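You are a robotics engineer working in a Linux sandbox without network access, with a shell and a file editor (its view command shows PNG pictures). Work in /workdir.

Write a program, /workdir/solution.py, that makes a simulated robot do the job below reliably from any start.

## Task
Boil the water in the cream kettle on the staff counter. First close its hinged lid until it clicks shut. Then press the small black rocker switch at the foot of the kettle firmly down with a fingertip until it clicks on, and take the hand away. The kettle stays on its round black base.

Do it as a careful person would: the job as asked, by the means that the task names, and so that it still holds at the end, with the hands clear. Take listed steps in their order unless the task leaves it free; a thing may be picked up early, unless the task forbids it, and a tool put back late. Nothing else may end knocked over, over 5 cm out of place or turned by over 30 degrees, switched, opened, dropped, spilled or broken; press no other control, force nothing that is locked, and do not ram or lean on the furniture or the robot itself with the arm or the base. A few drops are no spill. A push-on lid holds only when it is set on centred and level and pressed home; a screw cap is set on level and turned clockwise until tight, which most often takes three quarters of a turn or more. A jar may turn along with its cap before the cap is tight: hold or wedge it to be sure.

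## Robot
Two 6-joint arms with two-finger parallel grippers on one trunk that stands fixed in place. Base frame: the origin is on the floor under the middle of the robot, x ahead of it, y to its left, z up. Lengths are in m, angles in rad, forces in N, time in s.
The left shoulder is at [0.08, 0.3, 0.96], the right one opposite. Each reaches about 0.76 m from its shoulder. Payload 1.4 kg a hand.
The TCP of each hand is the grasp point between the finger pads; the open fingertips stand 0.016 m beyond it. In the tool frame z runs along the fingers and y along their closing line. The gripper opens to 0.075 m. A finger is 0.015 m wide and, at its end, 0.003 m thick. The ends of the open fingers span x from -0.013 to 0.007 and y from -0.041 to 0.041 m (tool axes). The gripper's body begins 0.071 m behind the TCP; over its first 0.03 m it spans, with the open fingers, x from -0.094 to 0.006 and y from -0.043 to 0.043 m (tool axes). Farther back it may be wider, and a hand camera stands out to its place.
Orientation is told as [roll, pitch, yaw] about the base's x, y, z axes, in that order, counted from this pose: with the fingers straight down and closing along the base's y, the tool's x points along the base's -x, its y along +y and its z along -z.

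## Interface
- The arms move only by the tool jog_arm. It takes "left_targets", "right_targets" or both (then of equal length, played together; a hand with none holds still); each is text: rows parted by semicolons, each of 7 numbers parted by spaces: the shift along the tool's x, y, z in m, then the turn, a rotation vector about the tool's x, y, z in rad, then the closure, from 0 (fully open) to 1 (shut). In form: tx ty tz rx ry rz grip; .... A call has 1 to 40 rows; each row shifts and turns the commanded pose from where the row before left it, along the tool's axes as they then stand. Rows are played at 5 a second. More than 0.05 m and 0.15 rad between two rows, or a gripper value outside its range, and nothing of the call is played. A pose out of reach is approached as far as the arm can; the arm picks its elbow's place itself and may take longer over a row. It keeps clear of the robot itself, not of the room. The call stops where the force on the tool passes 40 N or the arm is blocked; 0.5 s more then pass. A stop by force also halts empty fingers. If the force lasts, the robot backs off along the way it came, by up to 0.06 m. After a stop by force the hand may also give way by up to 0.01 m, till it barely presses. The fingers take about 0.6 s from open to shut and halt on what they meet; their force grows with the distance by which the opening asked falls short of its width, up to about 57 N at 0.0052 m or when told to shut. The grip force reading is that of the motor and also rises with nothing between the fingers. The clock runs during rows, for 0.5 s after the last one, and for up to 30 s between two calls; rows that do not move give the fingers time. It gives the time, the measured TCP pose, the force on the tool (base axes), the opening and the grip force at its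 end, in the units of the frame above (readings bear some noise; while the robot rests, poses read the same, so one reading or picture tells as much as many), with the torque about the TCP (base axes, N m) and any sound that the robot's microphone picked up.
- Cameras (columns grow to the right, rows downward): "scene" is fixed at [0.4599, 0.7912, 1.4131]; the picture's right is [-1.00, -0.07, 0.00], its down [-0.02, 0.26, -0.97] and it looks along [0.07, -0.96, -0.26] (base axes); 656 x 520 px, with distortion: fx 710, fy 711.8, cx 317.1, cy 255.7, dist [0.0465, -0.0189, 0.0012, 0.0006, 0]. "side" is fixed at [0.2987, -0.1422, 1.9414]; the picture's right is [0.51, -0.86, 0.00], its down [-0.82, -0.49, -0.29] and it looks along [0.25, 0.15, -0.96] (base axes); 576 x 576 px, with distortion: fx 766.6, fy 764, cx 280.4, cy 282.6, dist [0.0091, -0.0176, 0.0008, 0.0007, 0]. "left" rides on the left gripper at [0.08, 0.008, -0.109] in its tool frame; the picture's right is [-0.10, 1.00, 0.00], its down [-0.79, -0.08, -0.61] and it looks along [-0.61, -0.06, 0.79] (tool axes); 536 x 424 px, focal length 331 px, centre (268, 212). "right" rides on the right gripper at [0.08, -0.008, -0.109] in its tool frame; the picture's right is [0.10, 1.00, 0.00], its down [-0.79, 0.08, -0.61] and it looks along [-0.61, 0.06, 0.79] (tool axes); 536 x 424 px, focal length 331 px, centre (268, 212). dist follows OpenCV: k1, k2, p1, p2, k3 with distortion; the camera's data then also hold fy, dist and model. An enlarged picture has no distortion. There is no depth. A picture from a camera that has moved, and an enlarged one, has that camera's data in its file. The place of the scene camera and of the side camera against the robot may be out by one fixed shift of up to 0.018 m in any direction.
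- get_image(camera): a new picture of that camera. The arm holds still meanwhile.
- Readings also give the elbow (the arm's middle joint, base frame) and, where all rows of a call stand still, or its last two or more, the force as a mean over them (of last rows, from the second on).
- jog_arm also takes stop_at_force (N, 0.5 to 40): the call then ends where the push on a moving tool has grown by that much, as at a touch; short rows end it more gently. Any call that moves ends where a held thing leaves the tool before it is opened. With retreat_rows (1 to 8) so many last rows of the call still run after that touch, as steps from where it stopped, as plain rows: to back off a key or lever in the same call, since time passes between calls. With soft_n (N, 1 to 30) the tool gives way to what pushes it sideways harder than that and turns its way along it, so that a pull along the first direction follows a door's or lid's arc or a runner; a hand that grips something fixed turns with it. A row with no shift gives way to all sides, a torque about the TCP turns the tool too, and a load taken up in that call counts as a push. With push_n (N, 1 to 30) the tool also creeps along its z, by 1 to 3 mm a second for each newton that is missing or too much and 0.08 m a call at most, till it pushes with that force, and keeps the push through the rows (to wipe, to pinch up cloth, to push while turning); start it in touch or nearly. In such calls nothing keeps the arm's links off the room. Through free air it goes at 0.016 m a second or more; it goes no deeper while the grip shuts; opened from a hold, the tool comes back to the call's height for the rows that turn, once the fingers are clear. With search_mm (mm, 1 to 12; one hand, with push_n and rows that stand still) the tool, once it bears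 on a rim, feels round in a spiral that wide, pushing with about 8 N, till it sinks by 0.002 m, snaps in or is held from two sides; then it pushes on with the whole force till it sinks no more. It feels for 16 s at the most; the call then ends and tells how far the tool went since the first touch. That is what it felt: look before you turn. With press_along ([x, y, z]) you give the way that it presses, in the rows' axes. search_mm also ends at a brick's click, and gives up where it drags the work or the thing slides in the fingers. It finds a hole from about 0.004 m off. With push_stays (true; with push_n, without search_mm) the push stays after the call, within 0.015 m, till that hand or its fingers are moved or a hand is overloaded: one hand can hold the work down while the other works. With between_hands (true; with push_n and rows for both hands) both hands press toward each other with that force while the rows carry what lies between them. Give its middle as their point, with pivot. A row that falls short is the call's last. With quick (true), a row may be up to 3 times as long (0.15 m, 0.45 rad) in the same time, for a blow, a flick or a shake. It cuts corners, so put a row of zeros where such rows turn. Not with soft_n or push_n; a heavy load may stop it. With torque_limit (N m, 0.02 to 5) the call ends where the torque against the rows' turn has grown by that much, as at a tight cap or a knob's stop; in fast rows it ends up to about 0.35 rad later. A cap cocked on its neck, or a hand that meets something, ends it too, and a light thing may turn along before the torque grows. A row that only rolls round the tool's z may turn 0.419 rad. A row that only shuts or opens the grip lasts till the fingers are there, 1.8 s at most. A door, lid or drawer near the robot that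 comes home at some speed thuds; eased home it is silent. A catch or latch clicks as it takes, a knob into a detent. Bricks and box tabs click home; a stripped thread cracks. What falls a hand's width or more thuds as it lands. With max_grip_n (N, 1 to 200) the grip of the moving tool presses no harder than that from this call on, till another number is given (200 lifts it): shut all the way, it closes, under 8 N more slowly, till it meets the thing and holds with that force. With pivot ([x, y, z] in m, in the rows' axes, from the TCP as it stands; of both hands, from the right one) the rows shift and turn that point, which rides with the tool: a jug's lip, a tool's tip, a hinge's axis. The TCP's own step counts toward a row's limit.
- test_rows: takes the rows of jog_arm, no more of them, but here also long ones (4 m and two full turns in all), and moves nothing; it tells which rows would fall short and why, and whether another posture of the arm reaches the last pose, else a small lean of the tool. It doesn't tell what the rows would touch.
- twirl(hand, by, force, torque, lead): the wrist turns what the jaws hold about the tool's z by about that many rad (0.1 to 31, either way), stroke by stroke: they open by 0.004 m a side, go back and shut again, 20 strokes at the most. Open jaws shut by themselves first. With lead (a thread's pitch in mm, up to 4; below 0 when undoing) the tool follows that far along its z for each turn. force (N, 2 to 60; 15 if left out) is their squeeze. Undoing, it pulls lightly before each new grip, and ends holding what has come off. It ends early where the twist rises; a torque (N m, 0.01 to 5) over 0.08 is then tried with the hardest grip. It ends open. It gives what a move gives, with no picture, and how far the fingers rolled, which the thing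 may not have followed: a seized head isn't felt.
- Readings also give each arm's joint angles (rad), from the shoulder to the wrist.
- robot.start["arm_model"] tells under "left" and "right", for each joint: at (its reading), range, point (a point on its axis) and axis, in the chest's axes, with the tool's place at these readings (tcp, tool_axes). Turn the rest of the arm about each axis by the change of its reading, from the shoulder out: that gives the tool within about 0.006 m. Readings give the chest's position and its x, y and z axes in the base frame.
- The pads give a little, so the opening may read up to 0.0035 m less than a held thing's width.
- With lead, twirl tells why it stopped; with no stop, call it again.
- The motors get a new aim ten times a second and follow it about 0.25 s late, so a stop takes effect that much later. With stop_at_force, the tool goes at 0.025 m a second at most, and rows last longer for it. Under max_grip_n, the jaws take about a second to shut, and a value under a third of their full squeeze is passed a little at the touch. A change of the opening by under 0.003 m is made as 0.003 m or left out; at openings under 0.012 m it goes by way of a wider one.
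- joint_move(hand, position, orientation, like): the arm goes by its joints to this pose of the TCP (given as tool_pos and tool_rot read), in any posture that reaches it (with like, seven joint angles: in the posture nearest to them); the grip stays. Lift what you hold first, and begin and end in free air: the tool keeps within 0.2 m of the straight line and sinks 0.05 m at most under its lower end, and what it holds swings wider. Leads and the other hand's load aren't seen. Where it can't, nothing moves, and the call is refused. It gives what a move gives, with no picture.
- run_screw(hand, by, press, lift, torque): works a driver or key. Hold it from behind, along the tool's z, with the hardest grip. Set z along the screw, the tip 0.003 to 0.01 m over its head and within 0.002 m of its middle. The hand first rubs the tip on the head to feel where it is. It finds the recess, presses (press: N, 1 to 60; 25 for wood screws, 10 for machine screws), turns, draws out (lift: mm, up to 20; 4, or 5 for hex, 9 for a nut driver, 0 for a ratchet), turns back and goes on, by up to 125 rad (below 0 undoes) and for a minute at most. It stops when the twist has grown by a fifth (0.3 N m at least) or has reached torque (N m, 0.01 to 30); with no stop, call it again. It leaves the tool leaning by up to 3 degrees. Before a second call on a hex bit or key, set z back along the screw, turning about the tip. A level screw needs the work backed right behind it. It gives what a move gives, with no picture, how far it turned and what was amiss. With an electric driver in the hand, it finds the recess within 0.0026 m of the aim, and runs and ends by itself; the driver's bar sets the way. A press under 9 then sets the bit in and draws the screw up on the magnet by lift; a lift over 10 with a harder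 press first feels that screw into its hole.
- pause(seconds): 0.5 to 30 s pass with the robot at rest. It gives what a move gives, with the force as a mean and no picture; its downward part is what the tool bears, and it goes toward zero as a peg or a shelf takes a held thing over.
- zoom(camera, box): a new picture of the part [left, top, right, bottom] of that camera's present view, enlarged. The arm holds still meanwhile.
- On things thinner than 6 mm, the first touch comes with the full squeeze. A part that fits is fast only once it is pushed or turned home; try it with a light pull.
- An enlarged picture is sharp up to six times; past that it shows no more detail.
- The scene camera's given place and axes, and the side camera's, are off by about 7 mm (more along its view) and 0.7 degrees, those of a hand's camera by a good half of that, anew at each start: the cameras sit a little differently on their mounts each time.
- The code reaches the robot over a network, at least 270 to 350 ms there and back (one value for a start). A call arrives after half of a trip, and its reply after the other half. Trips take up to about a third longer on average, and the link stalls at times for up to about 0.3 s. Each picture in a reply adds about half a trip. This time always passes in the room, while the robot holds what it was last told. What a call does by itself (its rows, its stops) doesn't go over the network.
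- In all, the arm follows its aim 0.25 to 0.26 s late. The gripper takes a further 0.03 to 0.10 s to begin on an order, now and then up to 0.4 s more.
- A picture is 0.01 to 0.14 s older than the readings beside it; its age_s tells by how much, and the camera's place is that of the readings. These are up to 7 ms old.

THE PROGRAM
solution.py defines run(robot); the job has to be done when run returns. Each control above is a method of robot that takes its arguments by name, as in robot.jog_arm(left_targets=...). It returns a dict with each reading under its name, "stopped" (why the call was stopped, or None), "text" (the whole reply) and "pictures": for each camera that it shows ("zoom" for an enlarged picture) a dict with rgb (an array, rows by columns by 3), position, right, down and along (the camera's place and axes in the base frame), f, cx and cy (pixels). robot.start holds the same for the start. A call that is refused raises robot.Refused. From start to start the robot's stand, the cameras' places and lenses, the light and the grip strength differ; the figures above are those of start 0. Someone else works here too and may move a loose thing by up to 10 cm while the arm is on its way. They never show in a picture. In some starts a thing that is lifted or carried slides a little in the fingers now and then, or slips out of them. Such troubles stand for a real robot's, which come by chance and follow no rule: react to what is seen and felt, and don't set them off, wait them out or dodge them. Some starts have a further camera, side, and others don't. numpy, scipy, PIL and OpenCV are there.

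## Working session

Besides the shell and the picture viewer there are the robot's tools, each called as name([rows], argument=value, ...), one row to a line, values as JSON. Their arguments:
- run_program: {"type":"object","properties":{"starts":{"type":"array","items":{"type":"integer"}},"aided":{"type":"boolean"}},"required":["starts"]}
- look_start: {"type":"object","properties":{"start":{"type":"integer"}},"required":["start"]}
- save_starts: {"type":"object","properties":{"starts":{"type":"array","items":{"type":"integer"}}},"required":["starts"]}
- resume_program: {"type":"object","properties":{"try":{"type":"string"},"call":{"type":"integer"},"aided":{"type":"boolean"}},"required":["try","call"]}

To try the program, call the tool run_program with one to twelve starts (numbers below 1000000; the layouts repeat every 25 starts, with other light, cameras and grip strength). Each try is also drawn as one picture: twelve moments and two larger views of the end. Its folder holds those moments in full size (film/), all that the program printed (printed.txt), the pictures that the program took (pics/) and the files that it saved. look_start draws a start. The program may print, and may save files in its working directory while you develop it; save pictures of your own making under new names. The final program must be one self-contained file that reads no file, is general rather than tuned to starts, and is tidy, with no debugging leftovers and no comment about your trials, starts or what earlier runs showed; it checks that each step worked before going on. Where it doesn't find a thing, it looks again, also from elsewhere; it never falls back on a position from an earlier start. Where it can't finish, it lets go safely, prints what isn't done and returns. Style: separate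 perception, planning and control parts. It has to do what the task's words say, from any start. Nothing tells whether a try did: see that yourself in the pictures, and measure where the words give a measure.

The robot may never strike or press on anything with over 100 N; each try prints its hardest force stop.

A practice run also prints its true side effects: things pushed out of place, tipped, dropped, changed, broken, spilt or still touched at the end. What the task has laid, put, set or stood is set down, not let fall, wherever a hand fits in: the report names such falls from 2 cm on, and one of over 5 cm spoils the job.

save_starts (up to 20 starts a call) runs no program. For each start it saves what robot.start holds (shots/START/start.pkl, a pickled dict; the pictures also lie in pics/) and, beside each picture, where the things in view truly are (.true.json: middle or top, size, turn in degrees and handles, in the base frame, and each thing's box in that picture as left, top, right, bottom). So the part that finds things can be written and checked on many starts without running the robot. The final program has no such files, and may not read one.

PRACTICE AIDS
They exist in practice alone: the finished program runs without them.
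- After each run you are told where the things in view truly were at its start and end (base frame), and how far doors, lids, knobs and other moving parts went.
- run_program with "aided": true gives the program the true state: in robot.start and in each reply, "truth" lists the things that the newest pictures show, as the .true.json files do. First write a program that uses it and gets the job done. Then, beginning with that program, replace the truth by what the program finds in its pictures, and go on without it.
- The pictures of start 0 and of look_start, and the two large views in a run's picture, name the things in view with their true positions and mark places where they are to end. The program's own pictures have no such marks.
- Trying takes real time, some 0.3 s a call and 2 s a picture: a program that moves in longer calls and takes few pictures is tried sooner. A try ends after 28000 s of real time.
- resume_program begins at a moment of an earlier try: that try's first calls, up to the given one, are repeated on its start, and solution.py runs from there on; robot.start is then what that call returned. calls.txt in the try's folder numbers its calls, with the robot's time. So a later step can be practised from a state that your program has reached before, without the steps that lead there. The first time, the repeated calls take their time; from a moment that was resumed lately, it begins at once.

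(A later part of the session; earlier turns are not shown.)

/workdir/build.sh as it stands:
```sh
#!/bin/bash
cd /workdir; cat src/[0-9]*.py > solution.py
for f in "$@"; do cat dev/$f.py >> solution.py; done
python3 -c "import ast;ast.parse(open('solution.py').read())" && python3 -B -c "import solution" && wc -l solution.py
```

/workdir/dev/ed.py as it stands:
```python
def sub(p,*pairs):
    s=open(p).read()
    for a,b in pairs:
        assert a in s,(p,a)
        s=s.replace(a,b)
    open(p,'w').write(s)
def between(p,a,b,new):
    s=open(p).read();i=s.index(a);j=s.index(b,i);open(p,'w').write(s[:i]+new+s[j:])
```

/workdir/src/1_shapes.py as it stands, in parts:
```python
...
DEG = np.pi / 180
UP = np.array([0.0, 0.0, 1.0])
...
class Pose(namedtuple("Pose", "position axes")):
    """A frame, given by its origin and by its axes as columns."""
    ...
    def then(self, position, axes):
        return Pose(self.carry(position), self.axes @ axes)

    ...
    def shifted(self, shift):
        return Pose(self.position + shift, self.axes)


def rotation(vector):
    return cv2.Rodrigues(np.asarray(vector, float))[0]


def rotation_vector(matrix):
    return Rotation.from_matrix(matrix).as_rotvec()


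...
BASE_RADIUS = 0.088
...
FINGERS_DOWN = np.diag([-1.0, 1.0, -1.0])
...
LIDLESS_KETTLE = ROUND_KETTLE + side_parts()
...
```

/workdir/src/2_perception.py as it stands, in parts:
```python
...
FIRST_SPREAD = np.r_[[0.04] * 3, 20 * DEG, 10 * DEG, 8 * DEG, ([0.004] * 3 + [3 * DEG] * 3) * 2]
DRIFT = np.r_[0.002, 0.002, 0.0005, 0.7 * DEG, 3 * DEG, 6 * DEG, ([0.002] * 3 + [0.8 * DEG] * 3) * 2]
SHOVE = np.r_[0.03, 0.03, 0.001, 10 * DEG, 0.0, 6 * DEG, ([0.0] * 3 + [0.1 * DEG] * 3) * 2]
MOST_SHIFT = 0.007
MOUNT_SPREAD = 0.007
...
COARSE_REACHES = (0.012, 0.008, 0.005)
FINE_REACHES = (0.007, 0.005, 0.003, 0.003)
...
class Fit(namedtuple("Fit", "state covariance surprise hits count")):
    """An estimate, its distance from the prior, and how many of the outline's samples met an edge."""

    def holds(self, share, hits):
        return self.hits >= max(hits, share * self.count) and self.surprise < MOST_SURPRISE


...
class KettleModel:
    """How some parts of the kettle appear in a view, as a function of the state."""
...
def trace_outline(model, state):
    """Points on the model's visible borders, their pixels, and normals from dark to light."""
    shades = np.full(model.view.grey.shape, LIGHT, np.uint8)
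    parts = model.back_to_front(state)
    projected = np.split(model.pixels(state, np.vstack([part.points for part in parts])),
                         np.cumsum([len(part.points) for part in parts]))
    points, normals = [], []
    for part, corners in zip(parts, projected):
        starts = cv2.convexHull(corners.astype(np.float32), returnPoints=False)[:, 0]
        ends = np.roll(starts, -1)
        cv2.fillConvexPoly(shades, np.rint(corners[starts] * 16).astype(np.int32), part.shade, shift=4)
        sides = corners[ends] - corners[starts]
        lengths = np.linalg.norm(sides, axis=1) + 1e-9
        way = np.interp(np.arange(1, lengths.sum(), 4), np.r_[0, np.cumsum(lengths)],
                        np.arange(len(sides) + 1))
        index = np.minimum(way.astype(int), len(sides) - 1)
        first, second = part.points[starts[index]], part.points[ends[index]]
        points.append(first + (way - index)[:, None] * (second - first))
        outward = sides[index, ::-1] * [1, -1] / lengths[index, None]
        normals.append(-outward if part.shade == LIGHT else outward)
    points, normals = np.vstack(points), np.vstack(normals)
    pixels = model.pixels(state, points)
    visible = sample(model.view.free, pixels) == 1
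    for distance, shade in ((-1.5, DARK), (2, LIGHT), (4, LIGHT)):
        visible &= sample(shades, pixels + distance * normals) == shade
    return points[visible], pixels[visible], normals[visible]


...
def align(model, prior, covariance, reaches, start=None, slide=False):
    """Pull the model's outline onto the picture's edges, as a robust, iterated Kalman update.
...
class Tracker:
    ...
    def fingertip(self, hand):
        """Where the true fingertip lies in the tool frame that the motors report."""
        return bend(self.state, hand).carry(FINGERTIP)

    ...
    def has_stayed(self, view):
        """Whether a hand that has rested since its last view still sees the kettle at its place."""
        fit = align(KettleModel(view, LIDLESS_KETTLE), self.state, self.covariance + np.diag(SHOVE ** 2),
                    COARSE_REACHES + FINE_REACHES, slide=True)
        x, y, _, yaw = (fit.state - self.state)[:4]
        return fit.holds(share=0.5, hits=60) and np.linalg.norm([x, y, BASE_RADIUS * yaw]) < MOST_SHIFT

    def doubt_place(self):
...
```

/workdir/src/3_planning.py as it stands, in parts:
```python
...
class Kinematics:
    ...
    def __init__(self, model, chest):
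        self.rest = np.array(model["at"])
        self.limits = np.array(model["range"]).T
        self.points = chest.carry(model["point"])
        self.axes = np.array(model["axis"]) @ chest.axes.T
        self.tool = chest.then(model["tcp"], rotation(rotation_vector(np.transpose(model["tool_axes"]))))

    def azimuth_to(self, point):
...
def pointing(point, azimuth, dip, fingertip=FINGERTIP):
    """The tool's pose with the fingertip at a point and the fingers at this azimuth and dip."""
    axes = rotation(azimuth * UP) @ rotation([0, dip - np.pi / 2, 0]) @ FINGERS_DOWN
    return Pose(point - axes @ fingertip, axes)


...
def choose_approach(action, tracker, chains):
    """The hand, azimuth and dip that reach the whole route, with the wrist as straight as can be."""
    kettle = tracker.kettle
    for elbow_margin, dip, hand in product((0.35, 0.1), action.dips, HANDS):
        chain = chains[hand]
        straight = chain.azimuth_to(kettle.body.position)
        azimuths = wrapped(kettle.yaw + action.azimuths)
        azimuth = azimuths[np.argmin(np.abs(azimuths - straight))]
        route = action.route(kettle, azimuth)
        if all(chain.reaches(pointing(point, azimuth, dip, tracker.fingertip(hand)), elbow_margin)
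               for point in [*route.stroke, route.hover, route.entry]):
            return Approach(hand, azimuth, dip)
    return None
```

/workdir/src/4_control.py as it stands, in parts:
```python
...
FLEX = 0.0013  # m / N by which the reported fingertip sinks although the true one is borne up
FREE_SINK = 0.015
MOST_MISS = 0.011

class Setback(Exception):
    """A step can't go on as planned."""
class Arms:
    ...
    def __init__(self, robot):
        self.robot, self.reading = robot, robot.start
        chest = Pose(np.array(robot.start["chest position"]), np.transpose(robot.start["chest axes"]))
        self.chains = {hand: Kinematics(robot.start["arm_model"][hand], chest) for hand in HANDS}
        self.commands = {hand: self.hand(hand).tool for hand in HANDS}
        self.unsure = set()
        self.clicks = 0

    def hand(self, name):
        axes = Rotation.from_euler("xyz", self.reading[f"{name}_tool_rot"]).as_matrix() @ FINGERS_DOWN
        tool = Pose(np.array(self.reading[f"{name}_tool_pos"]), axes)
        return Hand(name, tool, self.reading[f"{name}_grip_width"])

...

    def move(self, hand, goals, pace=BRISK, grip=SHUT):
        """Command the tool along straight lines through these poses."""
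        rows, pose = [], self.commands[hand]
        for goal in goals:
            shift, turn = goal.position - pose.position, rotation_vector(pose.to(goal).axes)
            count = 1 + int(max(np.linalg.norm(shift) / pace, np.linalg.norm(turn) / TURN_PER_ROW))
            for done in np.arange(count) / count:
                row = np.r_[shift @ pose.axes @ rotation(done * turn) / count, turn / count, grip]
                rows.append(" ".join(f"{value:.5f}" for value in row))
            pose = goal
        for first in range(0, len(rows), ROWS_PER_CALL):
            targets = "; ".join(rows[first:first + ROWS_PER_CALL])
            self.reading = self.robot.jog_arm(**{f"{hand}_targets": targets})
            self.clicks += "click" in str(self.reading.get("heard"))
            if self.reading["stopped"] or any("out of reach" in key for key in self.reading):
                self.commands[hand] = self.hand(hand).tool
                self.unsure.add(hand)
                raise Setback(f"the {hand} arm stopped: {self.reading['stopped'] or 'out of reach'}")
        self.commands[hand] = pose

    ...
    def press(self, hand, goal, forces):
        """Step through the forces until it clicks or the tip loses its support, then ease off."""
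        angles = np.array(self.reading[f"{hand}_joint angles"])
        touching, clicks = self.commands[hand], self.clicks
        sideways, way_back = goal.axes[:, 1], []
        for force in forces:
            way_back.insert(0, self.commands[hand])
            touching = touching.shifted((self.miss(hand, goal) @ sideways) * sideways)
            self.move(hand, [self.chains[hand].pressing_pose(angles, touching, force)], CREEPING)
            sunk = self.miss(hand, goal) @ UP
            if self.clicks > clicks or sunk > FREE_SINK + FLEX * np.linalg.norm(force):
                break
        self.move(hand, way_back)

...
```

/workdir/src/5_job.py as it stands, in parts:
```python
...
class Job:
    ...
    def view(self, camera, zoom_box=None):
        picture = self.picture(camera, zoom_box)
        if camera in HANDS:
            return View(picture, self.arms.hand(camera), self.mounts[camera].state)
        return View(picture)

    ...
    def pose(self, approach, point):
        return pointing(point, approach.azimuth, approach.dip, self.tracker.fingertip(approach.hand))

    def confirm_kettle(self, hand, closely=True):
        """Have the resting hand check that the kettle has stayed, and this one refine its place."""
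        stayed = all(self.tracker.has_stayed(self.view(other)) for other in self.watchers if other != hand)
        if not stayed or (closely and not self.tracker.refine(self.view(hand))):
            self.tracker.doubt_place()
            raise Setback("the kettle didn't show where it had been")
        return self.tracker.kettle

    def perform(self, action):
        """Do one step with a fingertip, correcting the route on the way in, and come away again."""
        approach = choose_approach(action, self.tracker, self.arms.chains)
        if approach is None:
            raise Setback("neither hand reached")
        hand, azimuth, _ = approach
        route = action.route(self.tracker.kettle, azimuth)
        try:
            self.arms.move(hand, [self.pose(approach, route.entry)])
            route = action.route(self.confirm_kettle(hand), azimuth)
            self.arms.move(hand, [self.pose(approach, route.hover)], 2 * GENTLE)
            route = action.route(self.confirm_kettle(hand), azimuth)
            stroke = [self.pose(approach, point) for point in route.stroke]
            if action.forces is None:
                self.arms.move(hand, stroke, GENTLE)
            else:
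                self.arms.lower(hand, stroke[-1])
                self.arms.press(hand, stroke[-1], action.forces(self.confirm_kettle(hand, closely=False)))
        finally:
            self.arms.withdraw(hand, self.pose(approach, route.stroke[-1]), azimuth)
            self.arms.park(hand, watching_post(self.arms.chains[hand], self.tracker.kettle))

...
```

View /workdir/runs/013_start36/film.png

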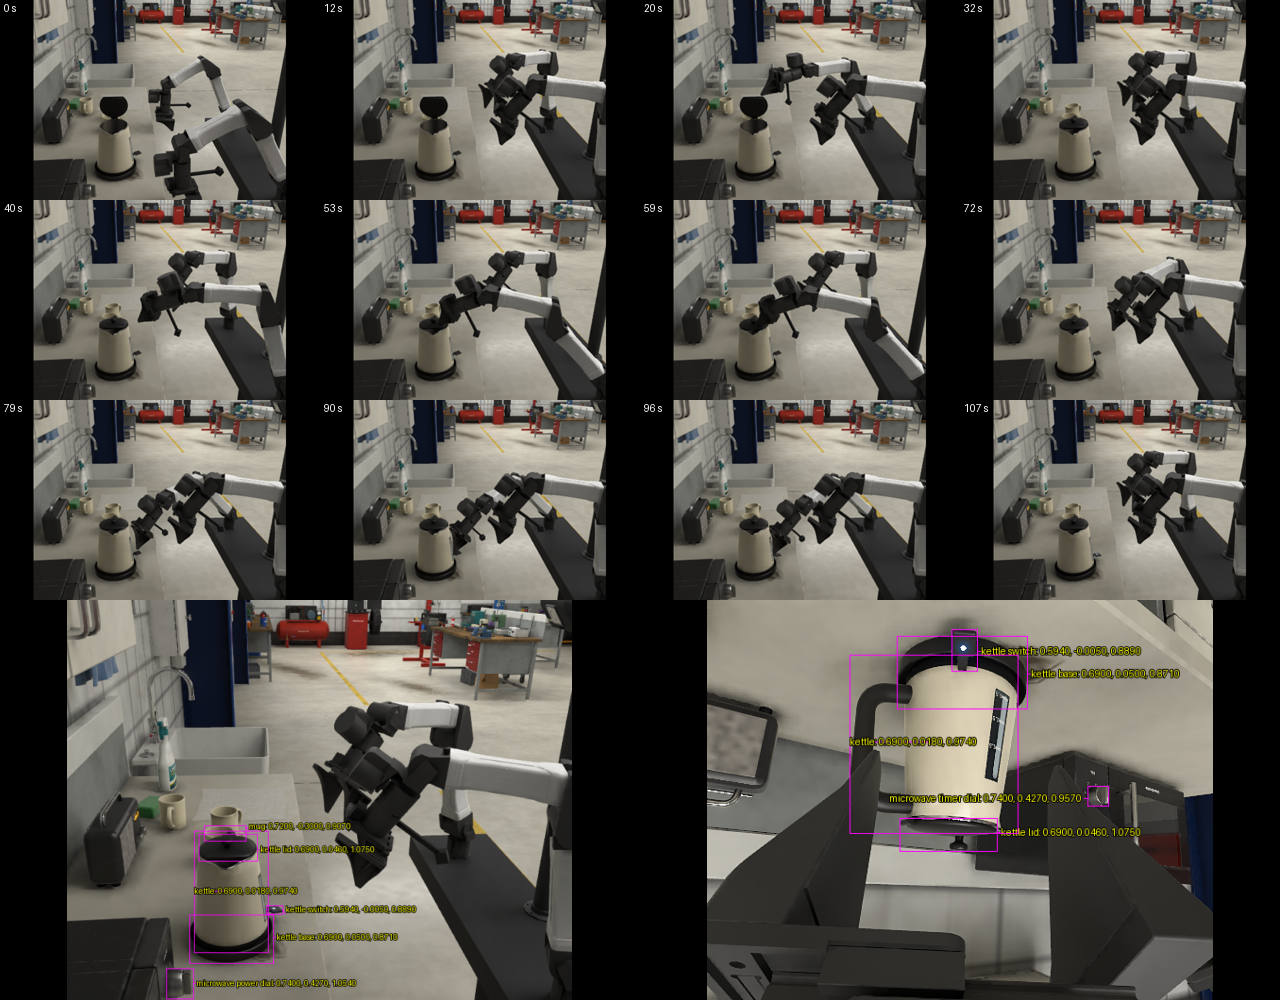

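```bash
cd /workdir && python3 -B - <<'E'
import sys;sys.path.insert(0,'dev')
from ed import *
sub('src/4_control.py',
('''        sideways, way_back = goal.axes[:, 1], []
        for force in forces:
            way_back.insert(0, self.commands[hand])
            touching = touching.shifted((self.miss(hand, goal) @ sideways) * sideways)
''','''        way_back = []
        for force in forces:
            way_back.insert(0, self.commands[hand])
            touching = touching.shifted(self.slip_correction(hand, goal))
'''),
('''    def move(self, hand, goals''','''    def slip_correction(self, hand, goal):
        """The shift of the command that counters the tip's sliding sideways or past the goal."""
        miss, sideways = self.miss(hand, goal), goal.axes[:, 1]
        ahead = np.cross(sideways, UP)
        return (miss @ sideways) * sideways + 0.5 * min(miss @ ahead + FREE_SLIDE, 0.0) * ahead

    def move(self, hand, goals'''),
('FREE_SINK = 0.015\n','FREE_SINK, FREE_SLIDE = 0.015, 0.003\n'),
('''        chest = Pose(np.array(robot.start["chest position"]), np.transpose(robot.start["chest axes"]))
''','''        chest = Pose(np.array(robot.start["chest position"]),
                     np.transpose(robot.start["chest axes"]))
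'''),
('''        axes = Rotation.from_euler("xyz", self.reading[f"{name}_tool_rot"]).as_matrix() @ FINGERS_DOWN
        tool = Pose(np.array(self.reading[f"{name}_tool_pos"]), axes)
''','''        turn = Rotation.from_euler("xyz", self.reading[f"{name}_tool_rot"]).as_matrix()
        tool = Pose(np.array(self.reading[f"{name}_tool_pos"]), turn @ FINGERS_DOWN)
'''),
('''                raise Setback(f"the {hand} arm stopped: {self.reading['stopped'] or 'out of reach'}")
''','''                reason = self.reading["stopped"] or "out of reach"
                raise Setback(f"the {hand} arm stopped: {reason}")
'''))
sub('src/2_perception.py',
('''DRIFT = np.r_[0.002, 0.002, 0.0005, 0.7 * DEG, 3 * DEG, 6 * DEG, ([0.002] * 3 + [0.8 * DEG] * 3) * 2]
''','''DRIFT = np.r_[0.002, 0.002, 0.0005, 0.7 * DEG, 3 * DEG, 6 * DEG,
              ([0.002] * 3 + [0.8 * DEG] * 3) * 2]
'''),
("An estimate, its distance from the prior, and how many of the outline's samples met an edge.","An estimate, its distance from the prior, and how many outline samples met an edge."),
('''        cv2.fillConvexPoly(shades, np.rint(corners[starts] * 16).astype(np.int32), part.shade, shift=4)
''','''        sixteenths = np.rint(corners[starts] * 16).astype(np.int32)
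        cv2.fillConvexPoly(shades, sixteenths, part.shade, shift=4)
'''),
('''        fit = align(KettleModel(view, LIDLESS_KETTLE), self.state, self.covariance + np.diag(SHOVE ** 2),
                    COARSE_REACHES + FINE_REACHES, slide=True)
        x, y, _, yaw = (fit.state - self.state)[:4]
        return fit.holds(share=0.5, hits=60) and np.linalg.norm([x, y, BASE_RADIUS * yaw]) < MOST_SHIFT
''','''        shoved = self.covariance + np.diag(SHOVE ** 2)
        fit = align(KettleModel(view, LIDLESS_KETTLE), self.state, shoved,
                    COARSE_REACHES + FINE_REACHES, slide=True)
        x, y, _, yaw = (fit.state - self.state)[:4]
        shift = np.linalg.norm([x, y, BASE_RADIUS * yaw])
        return fit.holds(share=0.5, hits=60) and shift < MOST_SHIFT
'''))
sub('src/3_planning.py',
('''        self.tool = chest.then(model["tcp"], rotation(rotation_vector(np.transpose(model["tool_axes"]))))
''','''        tool_axes = Rotation.from_matrix(np.transpose(model["tool_axes"])).as_matrix()
        self.tool = chest.then(model["tcp"], tool_axes)
'''),
("The hand, azimuth and dip that reach the whole route, with the wrist as straight as can be.","The hand, azimuth and dip that reach the whole route with the straightest wrist."))
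sub('src/5_job.py',
('''        return pointing(point, approach.azimuth, approach.dip, self.tracker.fingertip(approach.hand))
''','''        hand, azimuth, dip = approach
        return pointing(point, azimuth, dip, self.tracker.fingertip(hand))
'''),
('''        stayed = all(self.tracker.has_stayed(self.view(other)) for other in self.watchers if other != hand)
''','''        resting = [other for other in self.watchers if other != hand]
        stayed = all(self.tracker.has_stayed(self.view(other)) for other in resting)
'''),
('''                self.arms.press(hand, stroke[-1], action.forces(self.confirm_kettle(hand, closely=False)))
''','''                forces = action.forces(self.confirm_kettle(hand, closely=False))
                self.arms.press(hand, stroke[-1], forces)
'''))
E
./build.sh hooks; awk 'length>100' src/*.py
```

```text
996 solution.py
```

run_program(starts=[36,39,40,41,42,43,44,45,46,47,48,49])

```text
start 36: the program ran to its end; ended at 101 s after 73 calls; force stops 0; side effects: none; picture: runs/014_start36/film.png
truly, at the start (base frame, m): kettle lid middle [0.691, -0.003, 1.132], turned to 81.8 degrees (shut 0.0, open 82.0); kettle switch middle [0.593, -0.005, 0.898], turned to -0.0 degrees (shut 0.0, open 14.0); mug middle [0.72, -0.3, 0.907], turned -155.0 degrees; microwave timer dial middle [0.74, 0.427, 0.957], turned to 0.0 degrees (shut 0.0, open 300.0); kettle base middle [0.69, 0.05, 0.871], turned -90.0 degrees; microwave power dial middle [0.74, 0.427, 1.054], turned to 180.0 degrees (shut 0.0, open 180.0); kettle middle [0.69, 0.019, 0.974], turned -90.0 degrees
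truly, at the end (base frame, m): kettle lid middle [0.691, 0.047, 1.075], turned to -0.0 degrees (shut 0.0, open 82.0); kettle switch middle [0.595, -0.005, 0.889], turned to 14.0 degrees (shut 0.0, open 14.0); kettle middle [0.69, 0.019, 0.974], turned -90.0 degrees; kettle base middle [0.69, 0.05, 0.871], turned -90.0 degrees; mug middle [0.72, -0.3, 0.907], turned -155.0 degrees; microwave power dial middle [0.74, 0.427, 1.054], turned to 180.0 degrees (shut 0.0, open 180.0); microwave timer dial middle [0.74, 0.427, 0.957], turned to 0.0 degrees (shut 0.0, open 300.0)
truly, parts that move: kettle lid turns from 0 (shut) to 82 (open) degrees: 81.8 at the start, -0 to 81.8 on the way, -0 at the end; kettle switch turns from 0 (shut) to 14 (open) degrees: -0 at the start, -0 to 14 on the way, 14 at the end; microwave timer dial turns from 0 (shut) to 300 (open) degrees: 0 at the start, 0 to 0 on the way, 0 at the end; microwave power dial turns from 0 (shut) to 180 (open) degrees: 180 at the start, 180 to 180 on the way, 180 at the end
Done: the lid is latched, the kettle is switched on and the hands are clear.
| swing r10 | latch l20 [ 24.8  19.1 228.5] 8.0N c1 [ 24.7  19.8 226.9] | switch r48 sw[110.2   0.1  41.8] 6.0N c1 sw[108.4   0.1  32.9] t 99.6

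start 39: the program ran to its end; ended at 95 s after 74 calls; force stops 0; side effects: none; picture: runs/014_start39/film.png
truly, at the start (base frame, m): kettle lid middle [0.691, -0.053, 1.132], turned to 81.8 degrees (shut 0.0, open 82.0); kettle switch middle [0.593, -0.055, 0.898], turned to -0.0 degrees (shut 0.0, open 14.0); mug middle [0.72, -0.35, 0.907], turned -155.0 degrees; microwave timer dial middle [0.74, 0.377, 0.957], turned to 0.0 degrees (shut 0.0, open 300.0); mug middle [0.72, -0.5, 0.907], turned -129.0 degrees; microwave power dial middle [0.74, 0.377, 1.054], turned to 180.0 degrees (shut 0.0, open 180.0); kettle middle [0.69, -0.031, 0.974], turned -90.0 degrees; kettle base middle [0.69, 0.0, 0.871], turned -90.0 degrees; spoon drawer middle [0.718, 0.55, 0.718], slid to 0.0 (shut 0.0, open 0.36)
truly, at the end (base frame, m): kettle lid middle [0.691, -0.003, 1.075], turned to -0.0 degrees (shut 0.0, open 82.0); kettle switch middle [0.595, -0.055, 0.889], turned to 14.0 degrees (shut 0.0, open 14.0); kettle middle [0.69, -0.031, 0.974], turned -90.0 degrees; kettle base middle [0.69, 0.0, 0.871], turned -90.0 degrees; microwave power dial middle [0.74, 0.377, 1.054], turned to 180.0 degrees (shut 0.0, open 180.0); mug middle [0.72, -0.35, 0.907], turned -155.0 degrees; microwave timer dial middle [0.74, 0.377, 0.957], turned to 0.0 degrees (shut 0.0, open 300.0)
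truly, parts that move: kettle lid turns from 0 (shut) to 82 (open) degrees: 81.8 at the start, -0 to 81.8 on the way, -0 at the end; kettle switch turns from 0 (shut) to 14 (open) degrees: -0 at the start, -0 to 14 on the way, 14 at the end; microwave timer dial turns from 0 (shut) to 300 (open) degrees: 0 at the start, 0 to 0 on the way, 0 at the end; microwave power dial turns from 0 (shut) to 180 (open) degrees: 180 at the start, 180 to 180 on the way, 180 at the end; spoon drawer slides from 0 (shut) to 360 (open) mm: 0 at the start, 0 to 0 on the way, 0 at the end
Done: the lid is latched, the kettle is switched on and the hands are clear.
| swing r15 | latch l15 [ 23.4  18.2 225.3] 8.0N c1 [ 26.3  20.3 220.7] | switch r48 sw[109.4   0.6  42.6] 6.0N c1 sw[110.4   0.6  32.9] t 94.0

start 40: the program ran to its end; ended at 105 s after 74 calls; force stops 0; side effects: none; picture: runs/014_start40/film.png
truly, at the start (base frame, m): kettle lid middle [0.691, -0.003, 1.132], turned to 81.8 degrees (shut 0.0, open 82.0); kettle switch middle [0.593, -0.005, 0.898], turned to -0.0 degrees (shut 0.0, open 14.0); mug middle [0.72, -0.3, 0.907], turned -155.0 degrees; mug middle [0.72, -0.45, 0.907], turned -129.0 degrees; kettle base middle [0.69, 0.05, 0.871], turned -90.0 degrees; kettle middle [0.69, 0.019, 0.974], turned -90.0 degrees
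truly, at the end (base frame, m): kettle lid middle [0.691, 0.047, 1.075], turned to -0.0 degrees (shut 0.0, open 82.0); kettle switch middle [0.595, -0.005, 0.889], turned to 14.0 degrees (shut 0.0, open 14.0); kettle middle [0.69, 0.019, 0.974], turned -90.0 degrees; kettle base middle [0.69, 0.05, 0.871], turned -90.0 degrees; mug middle [0.72, -0.3, 0.907], turned -155.0 degrees
truly, parts that move: kettle lid turns from 0 (shut) to 82 (open) degrees: 81.8 at the start, -0 to 81.8 on the way, -0 at the end; kettle switch turns from 0 (shut) to 14 (open) degrees: -0 at the start, -0 to 14 on the way, 14 at the end; microwave power dial turns from 0 (shut) to 180 (open) degrees: 180 at the start, 180 to 180 on the way, 180 at the end; microwave timer dial turns from 0 (shut) to 300 (open) degrees: 0 at the start, 0 to 0 on the way, 0 at the end
Done: the lid is latched, the kettle is switched on and the hands are clear.
| swing r10 | latch l20 [ 28.6  19.3 226.4] 14.0N c1 [ 25.3  19.8 222.2] | switch r48 sw[111.6   0.1  41. ] 4.5N c1 sw[111.6  -0.3  36.7] t 104.0

start 41: the program ran to its end; ended at 117 s after 79 calls; force stops 0; side effects: none; picture: runs/014_start41/film.png
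truly, at the start (base frame, m): kettle lid middle [0.691, -0.053, 1.132], turned to 81.8 degrees (shut 0.0, open 82.0); kettle switch middle [0.593, -0.055, 0.898], turned to -0.0 degrees (shut 0.0, open 14.0); microwave timer dial middle [0.74, 0.377, 0.957], turned to 0.0 degrees (shut 0.0, open 300.0); microwave power dial middle [0.74, 0.377, 1.054], turned to 180.0 degrees (shut 0.0, open 180.0); kettle middle [0.69, -0.031, 0.974], turned -90.0 degrees; kettle base middle [0.69, 0.0, 0.871], turned -90.0 degrees; spoon drawer middle [0.718, 0.55, 0.718], slid to 0.0 (shut 0.0, open 0.36)
truly, at the end (base frame, m): kettle lid middle [0.691, -0.003, 1.075], turned to -0.0 degrees (shut 0.0, open 82.0); kettle switch middle [0.595, -0.055, 0.889], turned to 14.0 degrees (shut 0.0, open 14.0); kettle middle [0.69, -0.031, 0.974], turned -90.0 degrees; kettle base middle [0.69, 0.0, 0.871], turned -90.0 degrees; microwave power dial middle [0.74, 0.377, 1.054], turned to 180.0 degrees (shut 0.0, open 180.0); mug middle [0.72, -0.35, 0.907], turned -155.0 degrees; microwave timer dial middle [0.74, 0.377, 0.957], turned to 0.0 degrees (shut 0.0, open 300.0)
truly, parts that move: kettle lid turns from 0 (shut) to 82 (open) degrees: 81.8 at the start, -0 to 81.8 on the way, -0 at the end; kettle switch turns from 0 (shut) to 14 (open) degrees: -0 at the start, -0 to 14 on the way, 14 at the end; microwave timer dial turns from 0 (shut) to 300 (open) degrees: 0 at the start, 0 to 0 on the way, 0 at the end; microwave power dial turns from 0 (shut) to 180 (open) degrees: 180 at the start, 180 to 180 on the way, 180 at the end; spoon drawer slides from 0 (shut) to 360 (open) mm: 0 at the start, 0 to 0 on the way, 0 at the end
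Done: the lid is latched, the kettle is switched on and the hands are clear.
| swing r15 | latch l15 [ 24.5  20.  224.4] 14.0N c1 [ 28.1  19.7 219.5] | switch r48 sw[109.5  -0.2  41.6] 7.5N c1 sw[109.9  -1.3  31. ] t 115.6

start 42: the program ran to its end; ended at 103 s after 75 calls; force stops 0; side effects: none; picture: runs/014_start42/film.png
truly, at the start (base frame, m): kettle lid middle [0.691, -0.053, 1.132], turned to 81.8 degrees (shut 0.0, open 82.0); kettle switch middle [0.593, -0.055, 0.898], turned to -0.0 degrees (shut 0.0, open 14.0); mug middle [0.72, -0.35, 0.907], turned -155.0 degrees; microwave timer dial middle [0.74, 0.377, 0.957], turned to 0.0 degrees (shut 0.0, open 300.0); mug middle [0.72, -0.5, 0.907], turned -129.0 degrees; kettle middle [0.69, -0.031, 0.974], turned -90.0 degrees; kettle base middle [0.69, 0.0, 0.871], turned -90.0 degrees; spoon drawer middle [0.718, 0.55, 0.718], slid to 0.0 (shut 0.0, open 0.36)
truly, at the end (base frame, m): kettle lid middle [0.691, -0.003, 1.075], turned to -0.0 degrees (shut 0.0, open 82.0); kettle switch middle [0.595, -0.055, 0.889], turned to 14.0 degrees (shut 0.0, open 14.0); kettle middle [0.69, -0.031, 0.974], turned -90.0 degrees; kettle base middle [0.69, 0.0, 0.871], turned -90.0 degrees; mug middle [0.72, -0.35, 0.907], turned -155.0 degrees; microwave timer dial middle [0.74, 0.377, 0.957], turned to 0.0 degrees (shut 0.0, open 300.0)
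truly, parts that move: kettle lid turns from 0 (shut) to 82 (open) degrees: 81.8 at the start, -0 to 81.8 on the way, -0 at the end; kettle switch turns from 0 (shut) to 14 (open) degrees: -0 at the start, -0 to 14 on the way, 14 at the end; microwave timer dial turns from 0 (shut) to 300 (open) degrees: 0 at the start, 0 to 0 on the way, 0 at the end; spoon drawer slides from 0 (shut) to 360 (open) mm: 0 at the start, 0 to 0 on the way, 0 at the end; microwave power dial turns from 0 (shut) to 180 (open) degrees: 180 at the start, 180 to 180 on the way, 180 at the end
Done: the lid is latched, the kettle is switched on and the hands are clear.
| swing r10 | latch l15 [ 25.   20.2 225.9] 8.0N c1 [ 29.2  18.9 221.2] | switch r48 sw[109.3  -0.3  40.8] 6.0N c1 sw[110.9  -0.7  31. ] t 101.5

start 43: the program ran to its end; ended at 97 s after 74 calls; force stops 0; side effects: none; picture: runs/014_start43/film.png
truly, at the start (base frame, m): kettle lid middle [0.691, -0.053, 1.132], turned to 81.8 degrees (shut 0.0, open 82.0); kettle switch middle [0.593, -0.055, 0.898], turned to -0.0 degrees (shut 0.0, open 14.0); mug middle [0.72, -0.35, 0.907], turned -155.0 degrees; mug middle [0.72, -0.5, 0.907], turned -129.0 degrees; kettle middle [0.69, -0.031, 0.974], turned -90.0 degrees; kettle base middle [0.69, 0.0, 0.871], turned -90.0 degrees; spoon drawer middle [0.718, 0.55, 0.718], slid to 0.0 (shut 0.0, open 0.36)
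truly, at the end (base frame, m): kettle lid middle [0.691, -0.003, 1.075], turned to -0.0 degrees (shut 0.0, open 82.0); kettle switch middle [0.595, -0.055, 0.889], turned to 14.0 degrees (shut 0.0, open 14.0); kettle middle [0.69, -0.031, 0.974], turned -90.0 degrees; kettle base middle [0.69, 0.0, 0.871], turned -90.0 degrees; mug middle [0.72, -0.35, 0.907], turned -155.0 degrees; microwave timer dial middle [0.74, 0.377, 0.957], turned to 0.0 degrees (shut 0.0, open 300.0)
truly, parts that move: kettle lid turns from 0 (shut) to 82 (open) degrees: 81.8 at the start, -0 to 81.8 on the way, -0 at the end; kettle switch turns from 0 (shut) to 14 (open) degrees: -0 at the start, -0 to 14 on the way, 14 at the end; spoon drawer slides from 0 (shut) to 360 (open) mm: 0 at the start, 0 to 0 on the way, 0 at the end; microwave power dial turns from 0 (shut) to 180 (open) degrees: 180 at the start, 180 to 180 on the way, 180 at the end; microwave timer dial turns from 0 (shut) to 300 (open) degrees: 0 at the start, 0 to 0 on the way, 0 at the end
Done: the lid is latched, the kettle is switched on and the hands are clear.
| swing r15 | latch l15 [ 24.9  21.2 227.7] 8.0N c1 [ 26.7  18.3 225.4] | switch r48 sw[108.5   0.6  42.2] 7.5N c1 sw[111.4   0.1  32.6] t 95.6

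start 44: the program ran to its end; ended at 111 s after 78 calls; force stops 0; side effects: none; picture: runs/014_start44/film.png
truly, at the start (base frame, m): kettle lid middle [0.691, -0.053, 1.132], turned to 81.8 degrees (shut 0.0, open 82.0); kettle switch middle [0.593, -0.055, 0.898], turned to -0.0 degrees (shut 0.0, open 14.0); mug middle [0.72, -0.35, 0.907], turned -155.0 degrees; microwave timer dial middle [0.74, 0.377, 0.957], turned to 0.0 degrees (shut 0.0, open 300.0); mug middle [0.72, -0.5, 0.907], turned -129.0 degrees; microwave power dial middle [0.74, 0.377, 1.054], turned to 180.0 degrees (shut 0.0, open 180.0); kettle middle [0.69, -0.031, 0.974], turned -90.0 degrees; kettle base middle [0.69, 0.0, 0.871], turned -90.0 degrees; spoon drawer middle [0.718, 0.55, 0.718], slid to 0.0 (shut 0.0, open 0.36)
truly, at the end (base frame, m): kettle lid middle [0.691, -0.003, 1.075], turned to -0.0 degrees (shut 0.0, open 82.0); kettle switch middle [0.595, -0.055, 0.889], turned to 14.0 degrees (shut 0.0, open 14.0); kettle middle [0.69, -0.031, 0.974], turned -90.0 degrees; kettle base middle [0.69, 0.0, 0.871], turned -90.0 degrees; microwave power dial middle [0.74, 0.377, 1.054], turned to 180.0 degrees (shut 0.0, open 180.0); mug middle [0.72, -0.35, 0.907], turned -155.0 degrees; microwave timer dial middle [0.74, 0.377, 0.957], turned to 0.0 degrees (shut 0.0, open 300.0)
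truly, parts that move: kettle lid turns from 0 (shut) to 82 (open) degrees: 81.8 at the start, -0 to 81.8 on the way, -0 at the end; kettle switch turns from 0 (shut) to 14 (open) degrees: -0 at the start, -0 to 14 on the way, 14 at the end; microwave timer dial turns from 0 (shut) to 300 (open) degrees: 0 at the start, 0 to 0 on the way, 0 at the end; microwave power dial turns from 0 (shut) to 180 (open) degrees: 180 at the start, 180 to 180 on the way, 180 at the end; spoon drawer slides from 0 (shut) to 360 (open) mm: 0 at the start, 0 to 0 on the way, 0 at the end
Done: the lid is latched, the kettle is switched on and the hands are clear.
| swing r10 | latch l15 [ 24.7  20.7 224.9] 16.0N c1 [ 28.   19.2 220. ] | switch r48 sw[110.5   0.3  40.8] 6.0N c1 sw[110.9   0.1  31.3] t 109.7

start 45: the program ran to its end; ended at 101 s after 76 calls; force stops 0; side effects: none; picture: runs/014_start45/film.png
truly, at the start (base frame, m): kettle lid middle [0.691, -0.053, 1.132], turned to 81.8 degrees (shut 0.0, open 82.0); kettle switch middle [0.593, -0.055, 0.898], turned to -0.0 degrees (shut 0.0, open 14.0); mug middle [0.72, -0.35, 0.907], turned -155.0 degrees; microwave timer dial middle [0.74, 0.377, 0.957], turned to 0.0 degrees (shut 0.0, open 300.0); mug middle [0.72, -0.5, 0.907], turned -129.0 degrees; microwave power dial middle [0.74, 0.377, 1.054], turned to 180.0 degrees (shut 0.0, open 180.0); kettle middle [0.69, -0.031, 0.974], turned -90.0 degrees; kettle base middle [0.69, 0.0, 0.871], turned -90.0 degrees; spoon drawer middle [0.718, 0.55, 0.718], slid to 0.0 (shut 0.0, open 0.36)
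truly, at the end (base frame, m): kettle lid middle [0.691, -0.003, 1.075], turned to -0.0 degrees (shut 0.0, open 82.0); kettle switch middle [0.595, -0.055, 0.889], turned to 14.0 degrees (shut 0.0, open 14.0); kettle middle [0.69, -0.031, 0.974], turned -90.0 degrees; kettle base middle [0.69, 0.0, 0.871], turned -90.0 degrees; mug middle [0.72, -0.35, 0.907], turned -155.0 degrees; microwave power dial middle [0.74, 0.377, 1.054], turned to 180.0 degrees (shut 0.0, open 180.0); microwave timer dial middle [0.74, 0.377, 0.957], turned to 0.0 degrees (shut 0.0, open 300.0)
truly, parts that move: kettle lid turns from 0 (shut) to 82 (open) degrees: 81.8 at the start, -0 to 81.8 on the way, -0 at the end; kettle switch turns from 0 (shut) to 14 (open) degrees: -0 at the start, -0 to 14 on the way, 14 at the end; microwave timer dial turns from 0 (shut) to 300 (open) degrees: 0 at the start, 0 to 0 on the way, 0 at the end; microwave power dial turns from 0 (shut) to 180 (open) degrees: 180 at the start, 180 to 180 on the way, 180 at the end; spoon drawer slides from 0 (shut) to 360 (open) mm: 0 at the start, 0 to 0 on the way, 0 at the end
Done: the lid is latched, the kettle is switched on and the hands are clear.
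| swing r10 | latch l15 [ 25.9  21.2 225.9] 10.0N c1 [ 27.8  19.6 222. ] | switch r48 sw[110.   -0.5  41. ] 4.5N c1 sw[112.2  -1.2  31.5] t 99.6

start 46: the program ran to its end; ended at 101 s after 74 calls; force stops 0; side effects: none; picture: runs/014_start46/film.png
truly, at the start (base frame, m): kettle lid middle [0.691, -0.053, 1.132], turned to 81.8 degrees (shut 0.0, open 82.0); kettle switch middle [0.593, -0.055, 0.898], turned to -0.0 degrees (shut 0.0, open 14.0); mug middle [0.72, -0.35, 0.907], turned -155.0 degrees; microwave timer dial middle [0.74, 0.377, 0.957], turned to 0.0 degrees (shut 0.0, open 300.0); mug middle [0.72, -0.5, 0.907], turned -129.0 degrees; microwave power dial middle [0.74, 0.377, 1.054], turned to 180.0 degrees (shut 0.0, open 180.0); kettle middle [0.69, -0.031, 0.974], turned -90.0 degrees; kettle base middle [0.69, 0.0, 0.871], turned -90.0 degrees; spoon drawer middle [0.718, 0.55, 0.718], slid to 0.0 (shut 0.0, open 0.36)
truly, at the end (base frame, m): kettle lid middle [0.691, -0.003, 1.075], turned to -0.0 degrees (shut 0.0, open 82.0); kettle switch middle [0.595, -0.055, 0.889], turned to 14.0 degrees (shut 0.0, open 14.0); kettle middle [0.69, -0.031, 0.974], turned -90.0 degrees; kettle base middle [0.69, 0.0, 0.871], turned -90.0 degrees; microwave power dial middle [0.74, 0.377, 1.054], turned to 180.0 degrees (shut 0.0, open 180.0); microwave timer dial middle [0.74, 0.377, 0.957], turned to 0.0 degrees (shut 0.0, open 300.0); mug middle [0.72, -0.35, 0.907], turned -155.0 degrees
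truly, parts that move: kettle lid turns from 0 (shut) to 82 (open) degrees: 81.8 at the start, -0 to 81.8 on the way, -0 at the end; kettle switch turns from 0 (shut) to 14 (open) degrees: -0 at the start, -0 to 14 on the way, 14 at the end; microwave timer dial turns from 0 (shut) to 300 (open) degrees: 0 at the start, 0 to 0 on the way, 0 at the end; microwave power dial turns from 0 (shut) to 180 (open) degrees: 180 at the start, 180 to 180 on the way, 180 at the end; spoon drawer slides from 0 (shut) to 360 (open) mm: 0 at the start, 0 to 0 on the way, 0 at the end
Done: the lid is latched, the kettle is switched on and the hands are clear.
| swing r15 | latch l15 [ 24.4  19.5 226.2] 10.0N c1 [ 29.3  20.  221.3] | switch r48 sw[110.6   0.4  42.2] 6.0N c1 sw[110.1   0.3  33.1] t 100.1

start 47: the program ran to its end; ended at 103 s after 75 calls; force stops 0; side effects: none; picture: runs/014_start47/film.png
truly, at the start (base frame, m): kettle lid middle [0.691, -0.053, 1.132], turned to 81.8 degrees (shut 0.0, open 82.0); kettle switch middle [0.593, -0.055, 0.898], turned to -0.0 degrees (shut 0.0, open 14.0); mug middle [0.72, -0.35, 0.907], turned -155.0 degrees; microwave timer dial middle [0.74, 0.377, 0.957], turned to 0.0 degrees (shut 0.0, open 300.0); mug middle [0.72, -0.5, 0.907], turned -129.0 degrees; microwave power dial middle [0.74, 0.377, 1.054], turned to 180.0 degrees (shut 0.0, open 180.0); kettle middle [0.69, -0.031, 0.974], turned -90.0 degrees; kettle base middle [0.69, 0.0, 0.871], turned -90.0 degrees; spoon drawer middle [0.718, 0.55, 0.718], slid to 0.0 (shut 0.0, open 0.36)
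truly, at the end (base frame, m): kettle lid middle [0.691, -0.003, 1.075], turned to -0.0 degrees (shut 0.0, open 82.0); kettle switch middle [0.595, -0.055, 0.889], turned to 14.0 degrees (shut 0.0, open 14.0); kettle middle [0.69, -0.031, 0.974], turned -90.0 degrees; kettle base middle [0.69, 0.0, 0.871], turned -90.0 degrees; microwave power dial middle [0.74, 0.377, 1.054], turned to 180.0 degrees (shut 0.0, open 180.0); mug middle [0.72, -0.35, 0.907], turned -155.0 degrees; microwave timer dial middle [0.74, 0.377, 0.957], turned to 0.0 degrees (shut 0.0, open 300.0)
truly, parts that move: kettle lid turns from 0 (shut) to 82 (open) degrees: 81.8 at the start, -0 to 81.8 on the way, -0 at the end; kettle switch turns from 0 (shut) to 14 (open) degrees: -0 at the start, -0 to 14 on the way, 14 at the end; microwave timer dial turns from 0 (shut) to 300 (open) degrees: 0 at the start, 0 to 0 on the way, 0 at the end; microwave power dial turns from 0 (shut) to 180 (open) degrees: 180 at the start, 180 to 180 on the way, 180 at the end; spoon drawer slides from 0 (shut) to 360 (open) mm: 0 at the start, 0 to 0 on the way, 0 at the end
Done: the lid is latched, the kettle is switched on and the hands are clear.
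| swing r15 | latch l15 [ 23.9  18.9 226.1] 6.0N c1 [ 28.1  19.8 223.8] | switch r48 sw[111.4  -0.1  41.5] 9.0N c1 sw[112.2  -0.2  31.8] t 101.4

start 48: the program ran to its end; ended at 110 s after 76 calls; force stops 0; side effects: none; picture: runs/014_start48/film.png
truly, at the start (base frame, m): kettle lid middle [0.691, -0.053, 1.132], turned to 81.8 degrees (shut 0.0, open 82.0); kettle switch middle [0.593, -0.055, 0.898], turned to -0.0 degrees (shut 0.0, open 14.0); mug middle [0.72, -0.35, 0.907], turned -155.0 degrees; microwave timer dial middle [0.74, 0.377, 0.957], turned to 0.0 degrees (shut 0.0, open 300.0); mug middle [0.72, -0.5, 0.907], turned -129.0 degrees; microwave power dial middle [0.74, 0.377, 1.054], turned to 180.0 degrees (shut 0.0, open 180.0); kettle middle [0.69, -0.031, 0.974], turned -90.0 degrees; kettle base middle [0.69, 0.0, 0.871], turned -90.0 degrees; spoon drawer middle [0.718, 0.55, 0.718], slid to 0.0 (shut 0.0, open 0.36)
truly, at the end (base frame, m): kettle lid middle [0.691, -0.003, 1.075], turned to -0.0 degrees (shut 0.0, open 82.0); kettle switch middle [0.595, -0.055, 0.889], turned to 14.0 degrees (shut 0.0, open 14.0); kettle middle [0.69, -0.031, 0.974], turned -90.0 degrees; kettle base middle [0.69, 0.0, 0.871], turned -90.0 degrees; microwave power dial middle [0.74, 0.377, 1.054], turned to 180.0 degrees (shut 0.0, open 180.0); microwave timer dial middle [0.74, 0.377, 0.957], turned to 0.0 degrees (shut 0.0, open 300.0); mug middle [0.72, -0.35, 0.907], turned -155.0 degrees
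truly, parts that move: kettle lid turns from 0 (shut) to 82 (open) degrees: 81.8 at the start, -0 to 81.8 on the way, -0 at the end; kettle switch turns from 0 (shut) to 14 (open) degrees: -0 at the start, -0 to 14 on the way, 14 at the end; microwave timer dial turns from 0 (shut) to 300 (open) degrees: 0 at the start, 0 to 0 on the way, 0 at the end; microwave power dial turns from 0 (shut) to 180 (open) degrees: 180 at the start, 180 to 180 on the way, 180 at the end; spoon drawer slides from 0 (shut) to 360 (open) mm: 0 at the start, 0 to 0 on the way, 0 at the end
Done: the lid is latched, the kettle is switched on and the hands are clear.
| swing r15 | latch l15 [ 25.2  20.  227.7] 12.0N c1 [ 27.8  19.  222.8] | switch r48 sw[109.6   0.7  42.7] 6.0N c1 sw[109.9   0.2  31.1] t 108.3

start 49: the program ran to its end; ended at 98 s after 72 calls; force stops 0; side effects: none; picture: runs/014_start49/film.png
truly, at the start (base frame, m): kettle lid middle [0.691, -0.053, 1.132], turned to 81.8 degrees (shut 0.0, open 82.0); kettle switch middle [0.593, -0.055, 0.898], turned to -0.0 degrees (shut 0.0, open 14.0); mug middle [0.72, -0.35, 0.907], turned -155.0 degrees; microwave timer dial middle [0.74, 0.377, 0.957], turned to 0.0 degrees (shut 0.0, open 300.0); microwave power dial middle [0.74, 0.377, 1.054], turned to 180.0 degrees (shut 0.0, open 180.0); kettle middle [0.69, -0.031, 0.974], turned -90.0 degrees; kettle base middle [0.69, 0.0, 0.871], turned -90.0 degrees; spoon drawer middle [0.718, 0.55, 0.718], slid to 0.0 (shut 0.0, open 0.36)
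truly, at the end (base frame, m): kettle lid middle [0.691, -0.003, 1.075], turned to -0.0 degrees (shut 0.0, open 82.0); kettle switch middle [0.595, -0.055, 0.889], turned to 14.0 degrees (shut 0.0, open 14.0); kettle middle [0.69, -0.031, 0.974], turned -90.0 degrees; kettle base middle [0.69, 0.0, 0.871], turned -90.0 degrees; microwave power dial middle [0.74, 0.377, 1.054], turned to 180.0 degrees (shut 0.0, open 180.0); mug middle [0.72, -0.35, 0.907], turned -155.0 degrees; microwave timer dial middle [0.74, 0.377, 0.957], turned to 0.0 degrees (shut 0.0, open 300.0)
truly, parts that move: kettle lid turns from 0 (shut) to 82 (open) degrees: 81.8 at the start, -0 to 81.8 on the way, -0 at the end; kettle switch turns from 0 (shut) to 14 (open) degrees: -0 at the start, -0 to 14 on the way, 14 at the end; microwave timer dial turns from 0 (shut) to 300 (open) degrees: 0 at the start, 0 to 0 on the way, 0 at the end; microwave power dial turns from 0 (shut) to 180 (open) degrees: 180 at the start, 180 to 180 on the way, 180 at the end; spoon drawer slides from 0 (shut) to 360 (open) mm: 0 at the start, 0 to 0 on the way, 0 at the end
Done: the lid is latched, the kettle is switched on and the hands are clear.
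| swing r15 | latch l15 [ 24.3  20.5 225. ] 6.0N c1 [ 28.   19.4 222.3] | switch r48 sw[109.1   0.   41. ] 4.5N c1 sw[110.3   0.1  31.7] t 96.6
```

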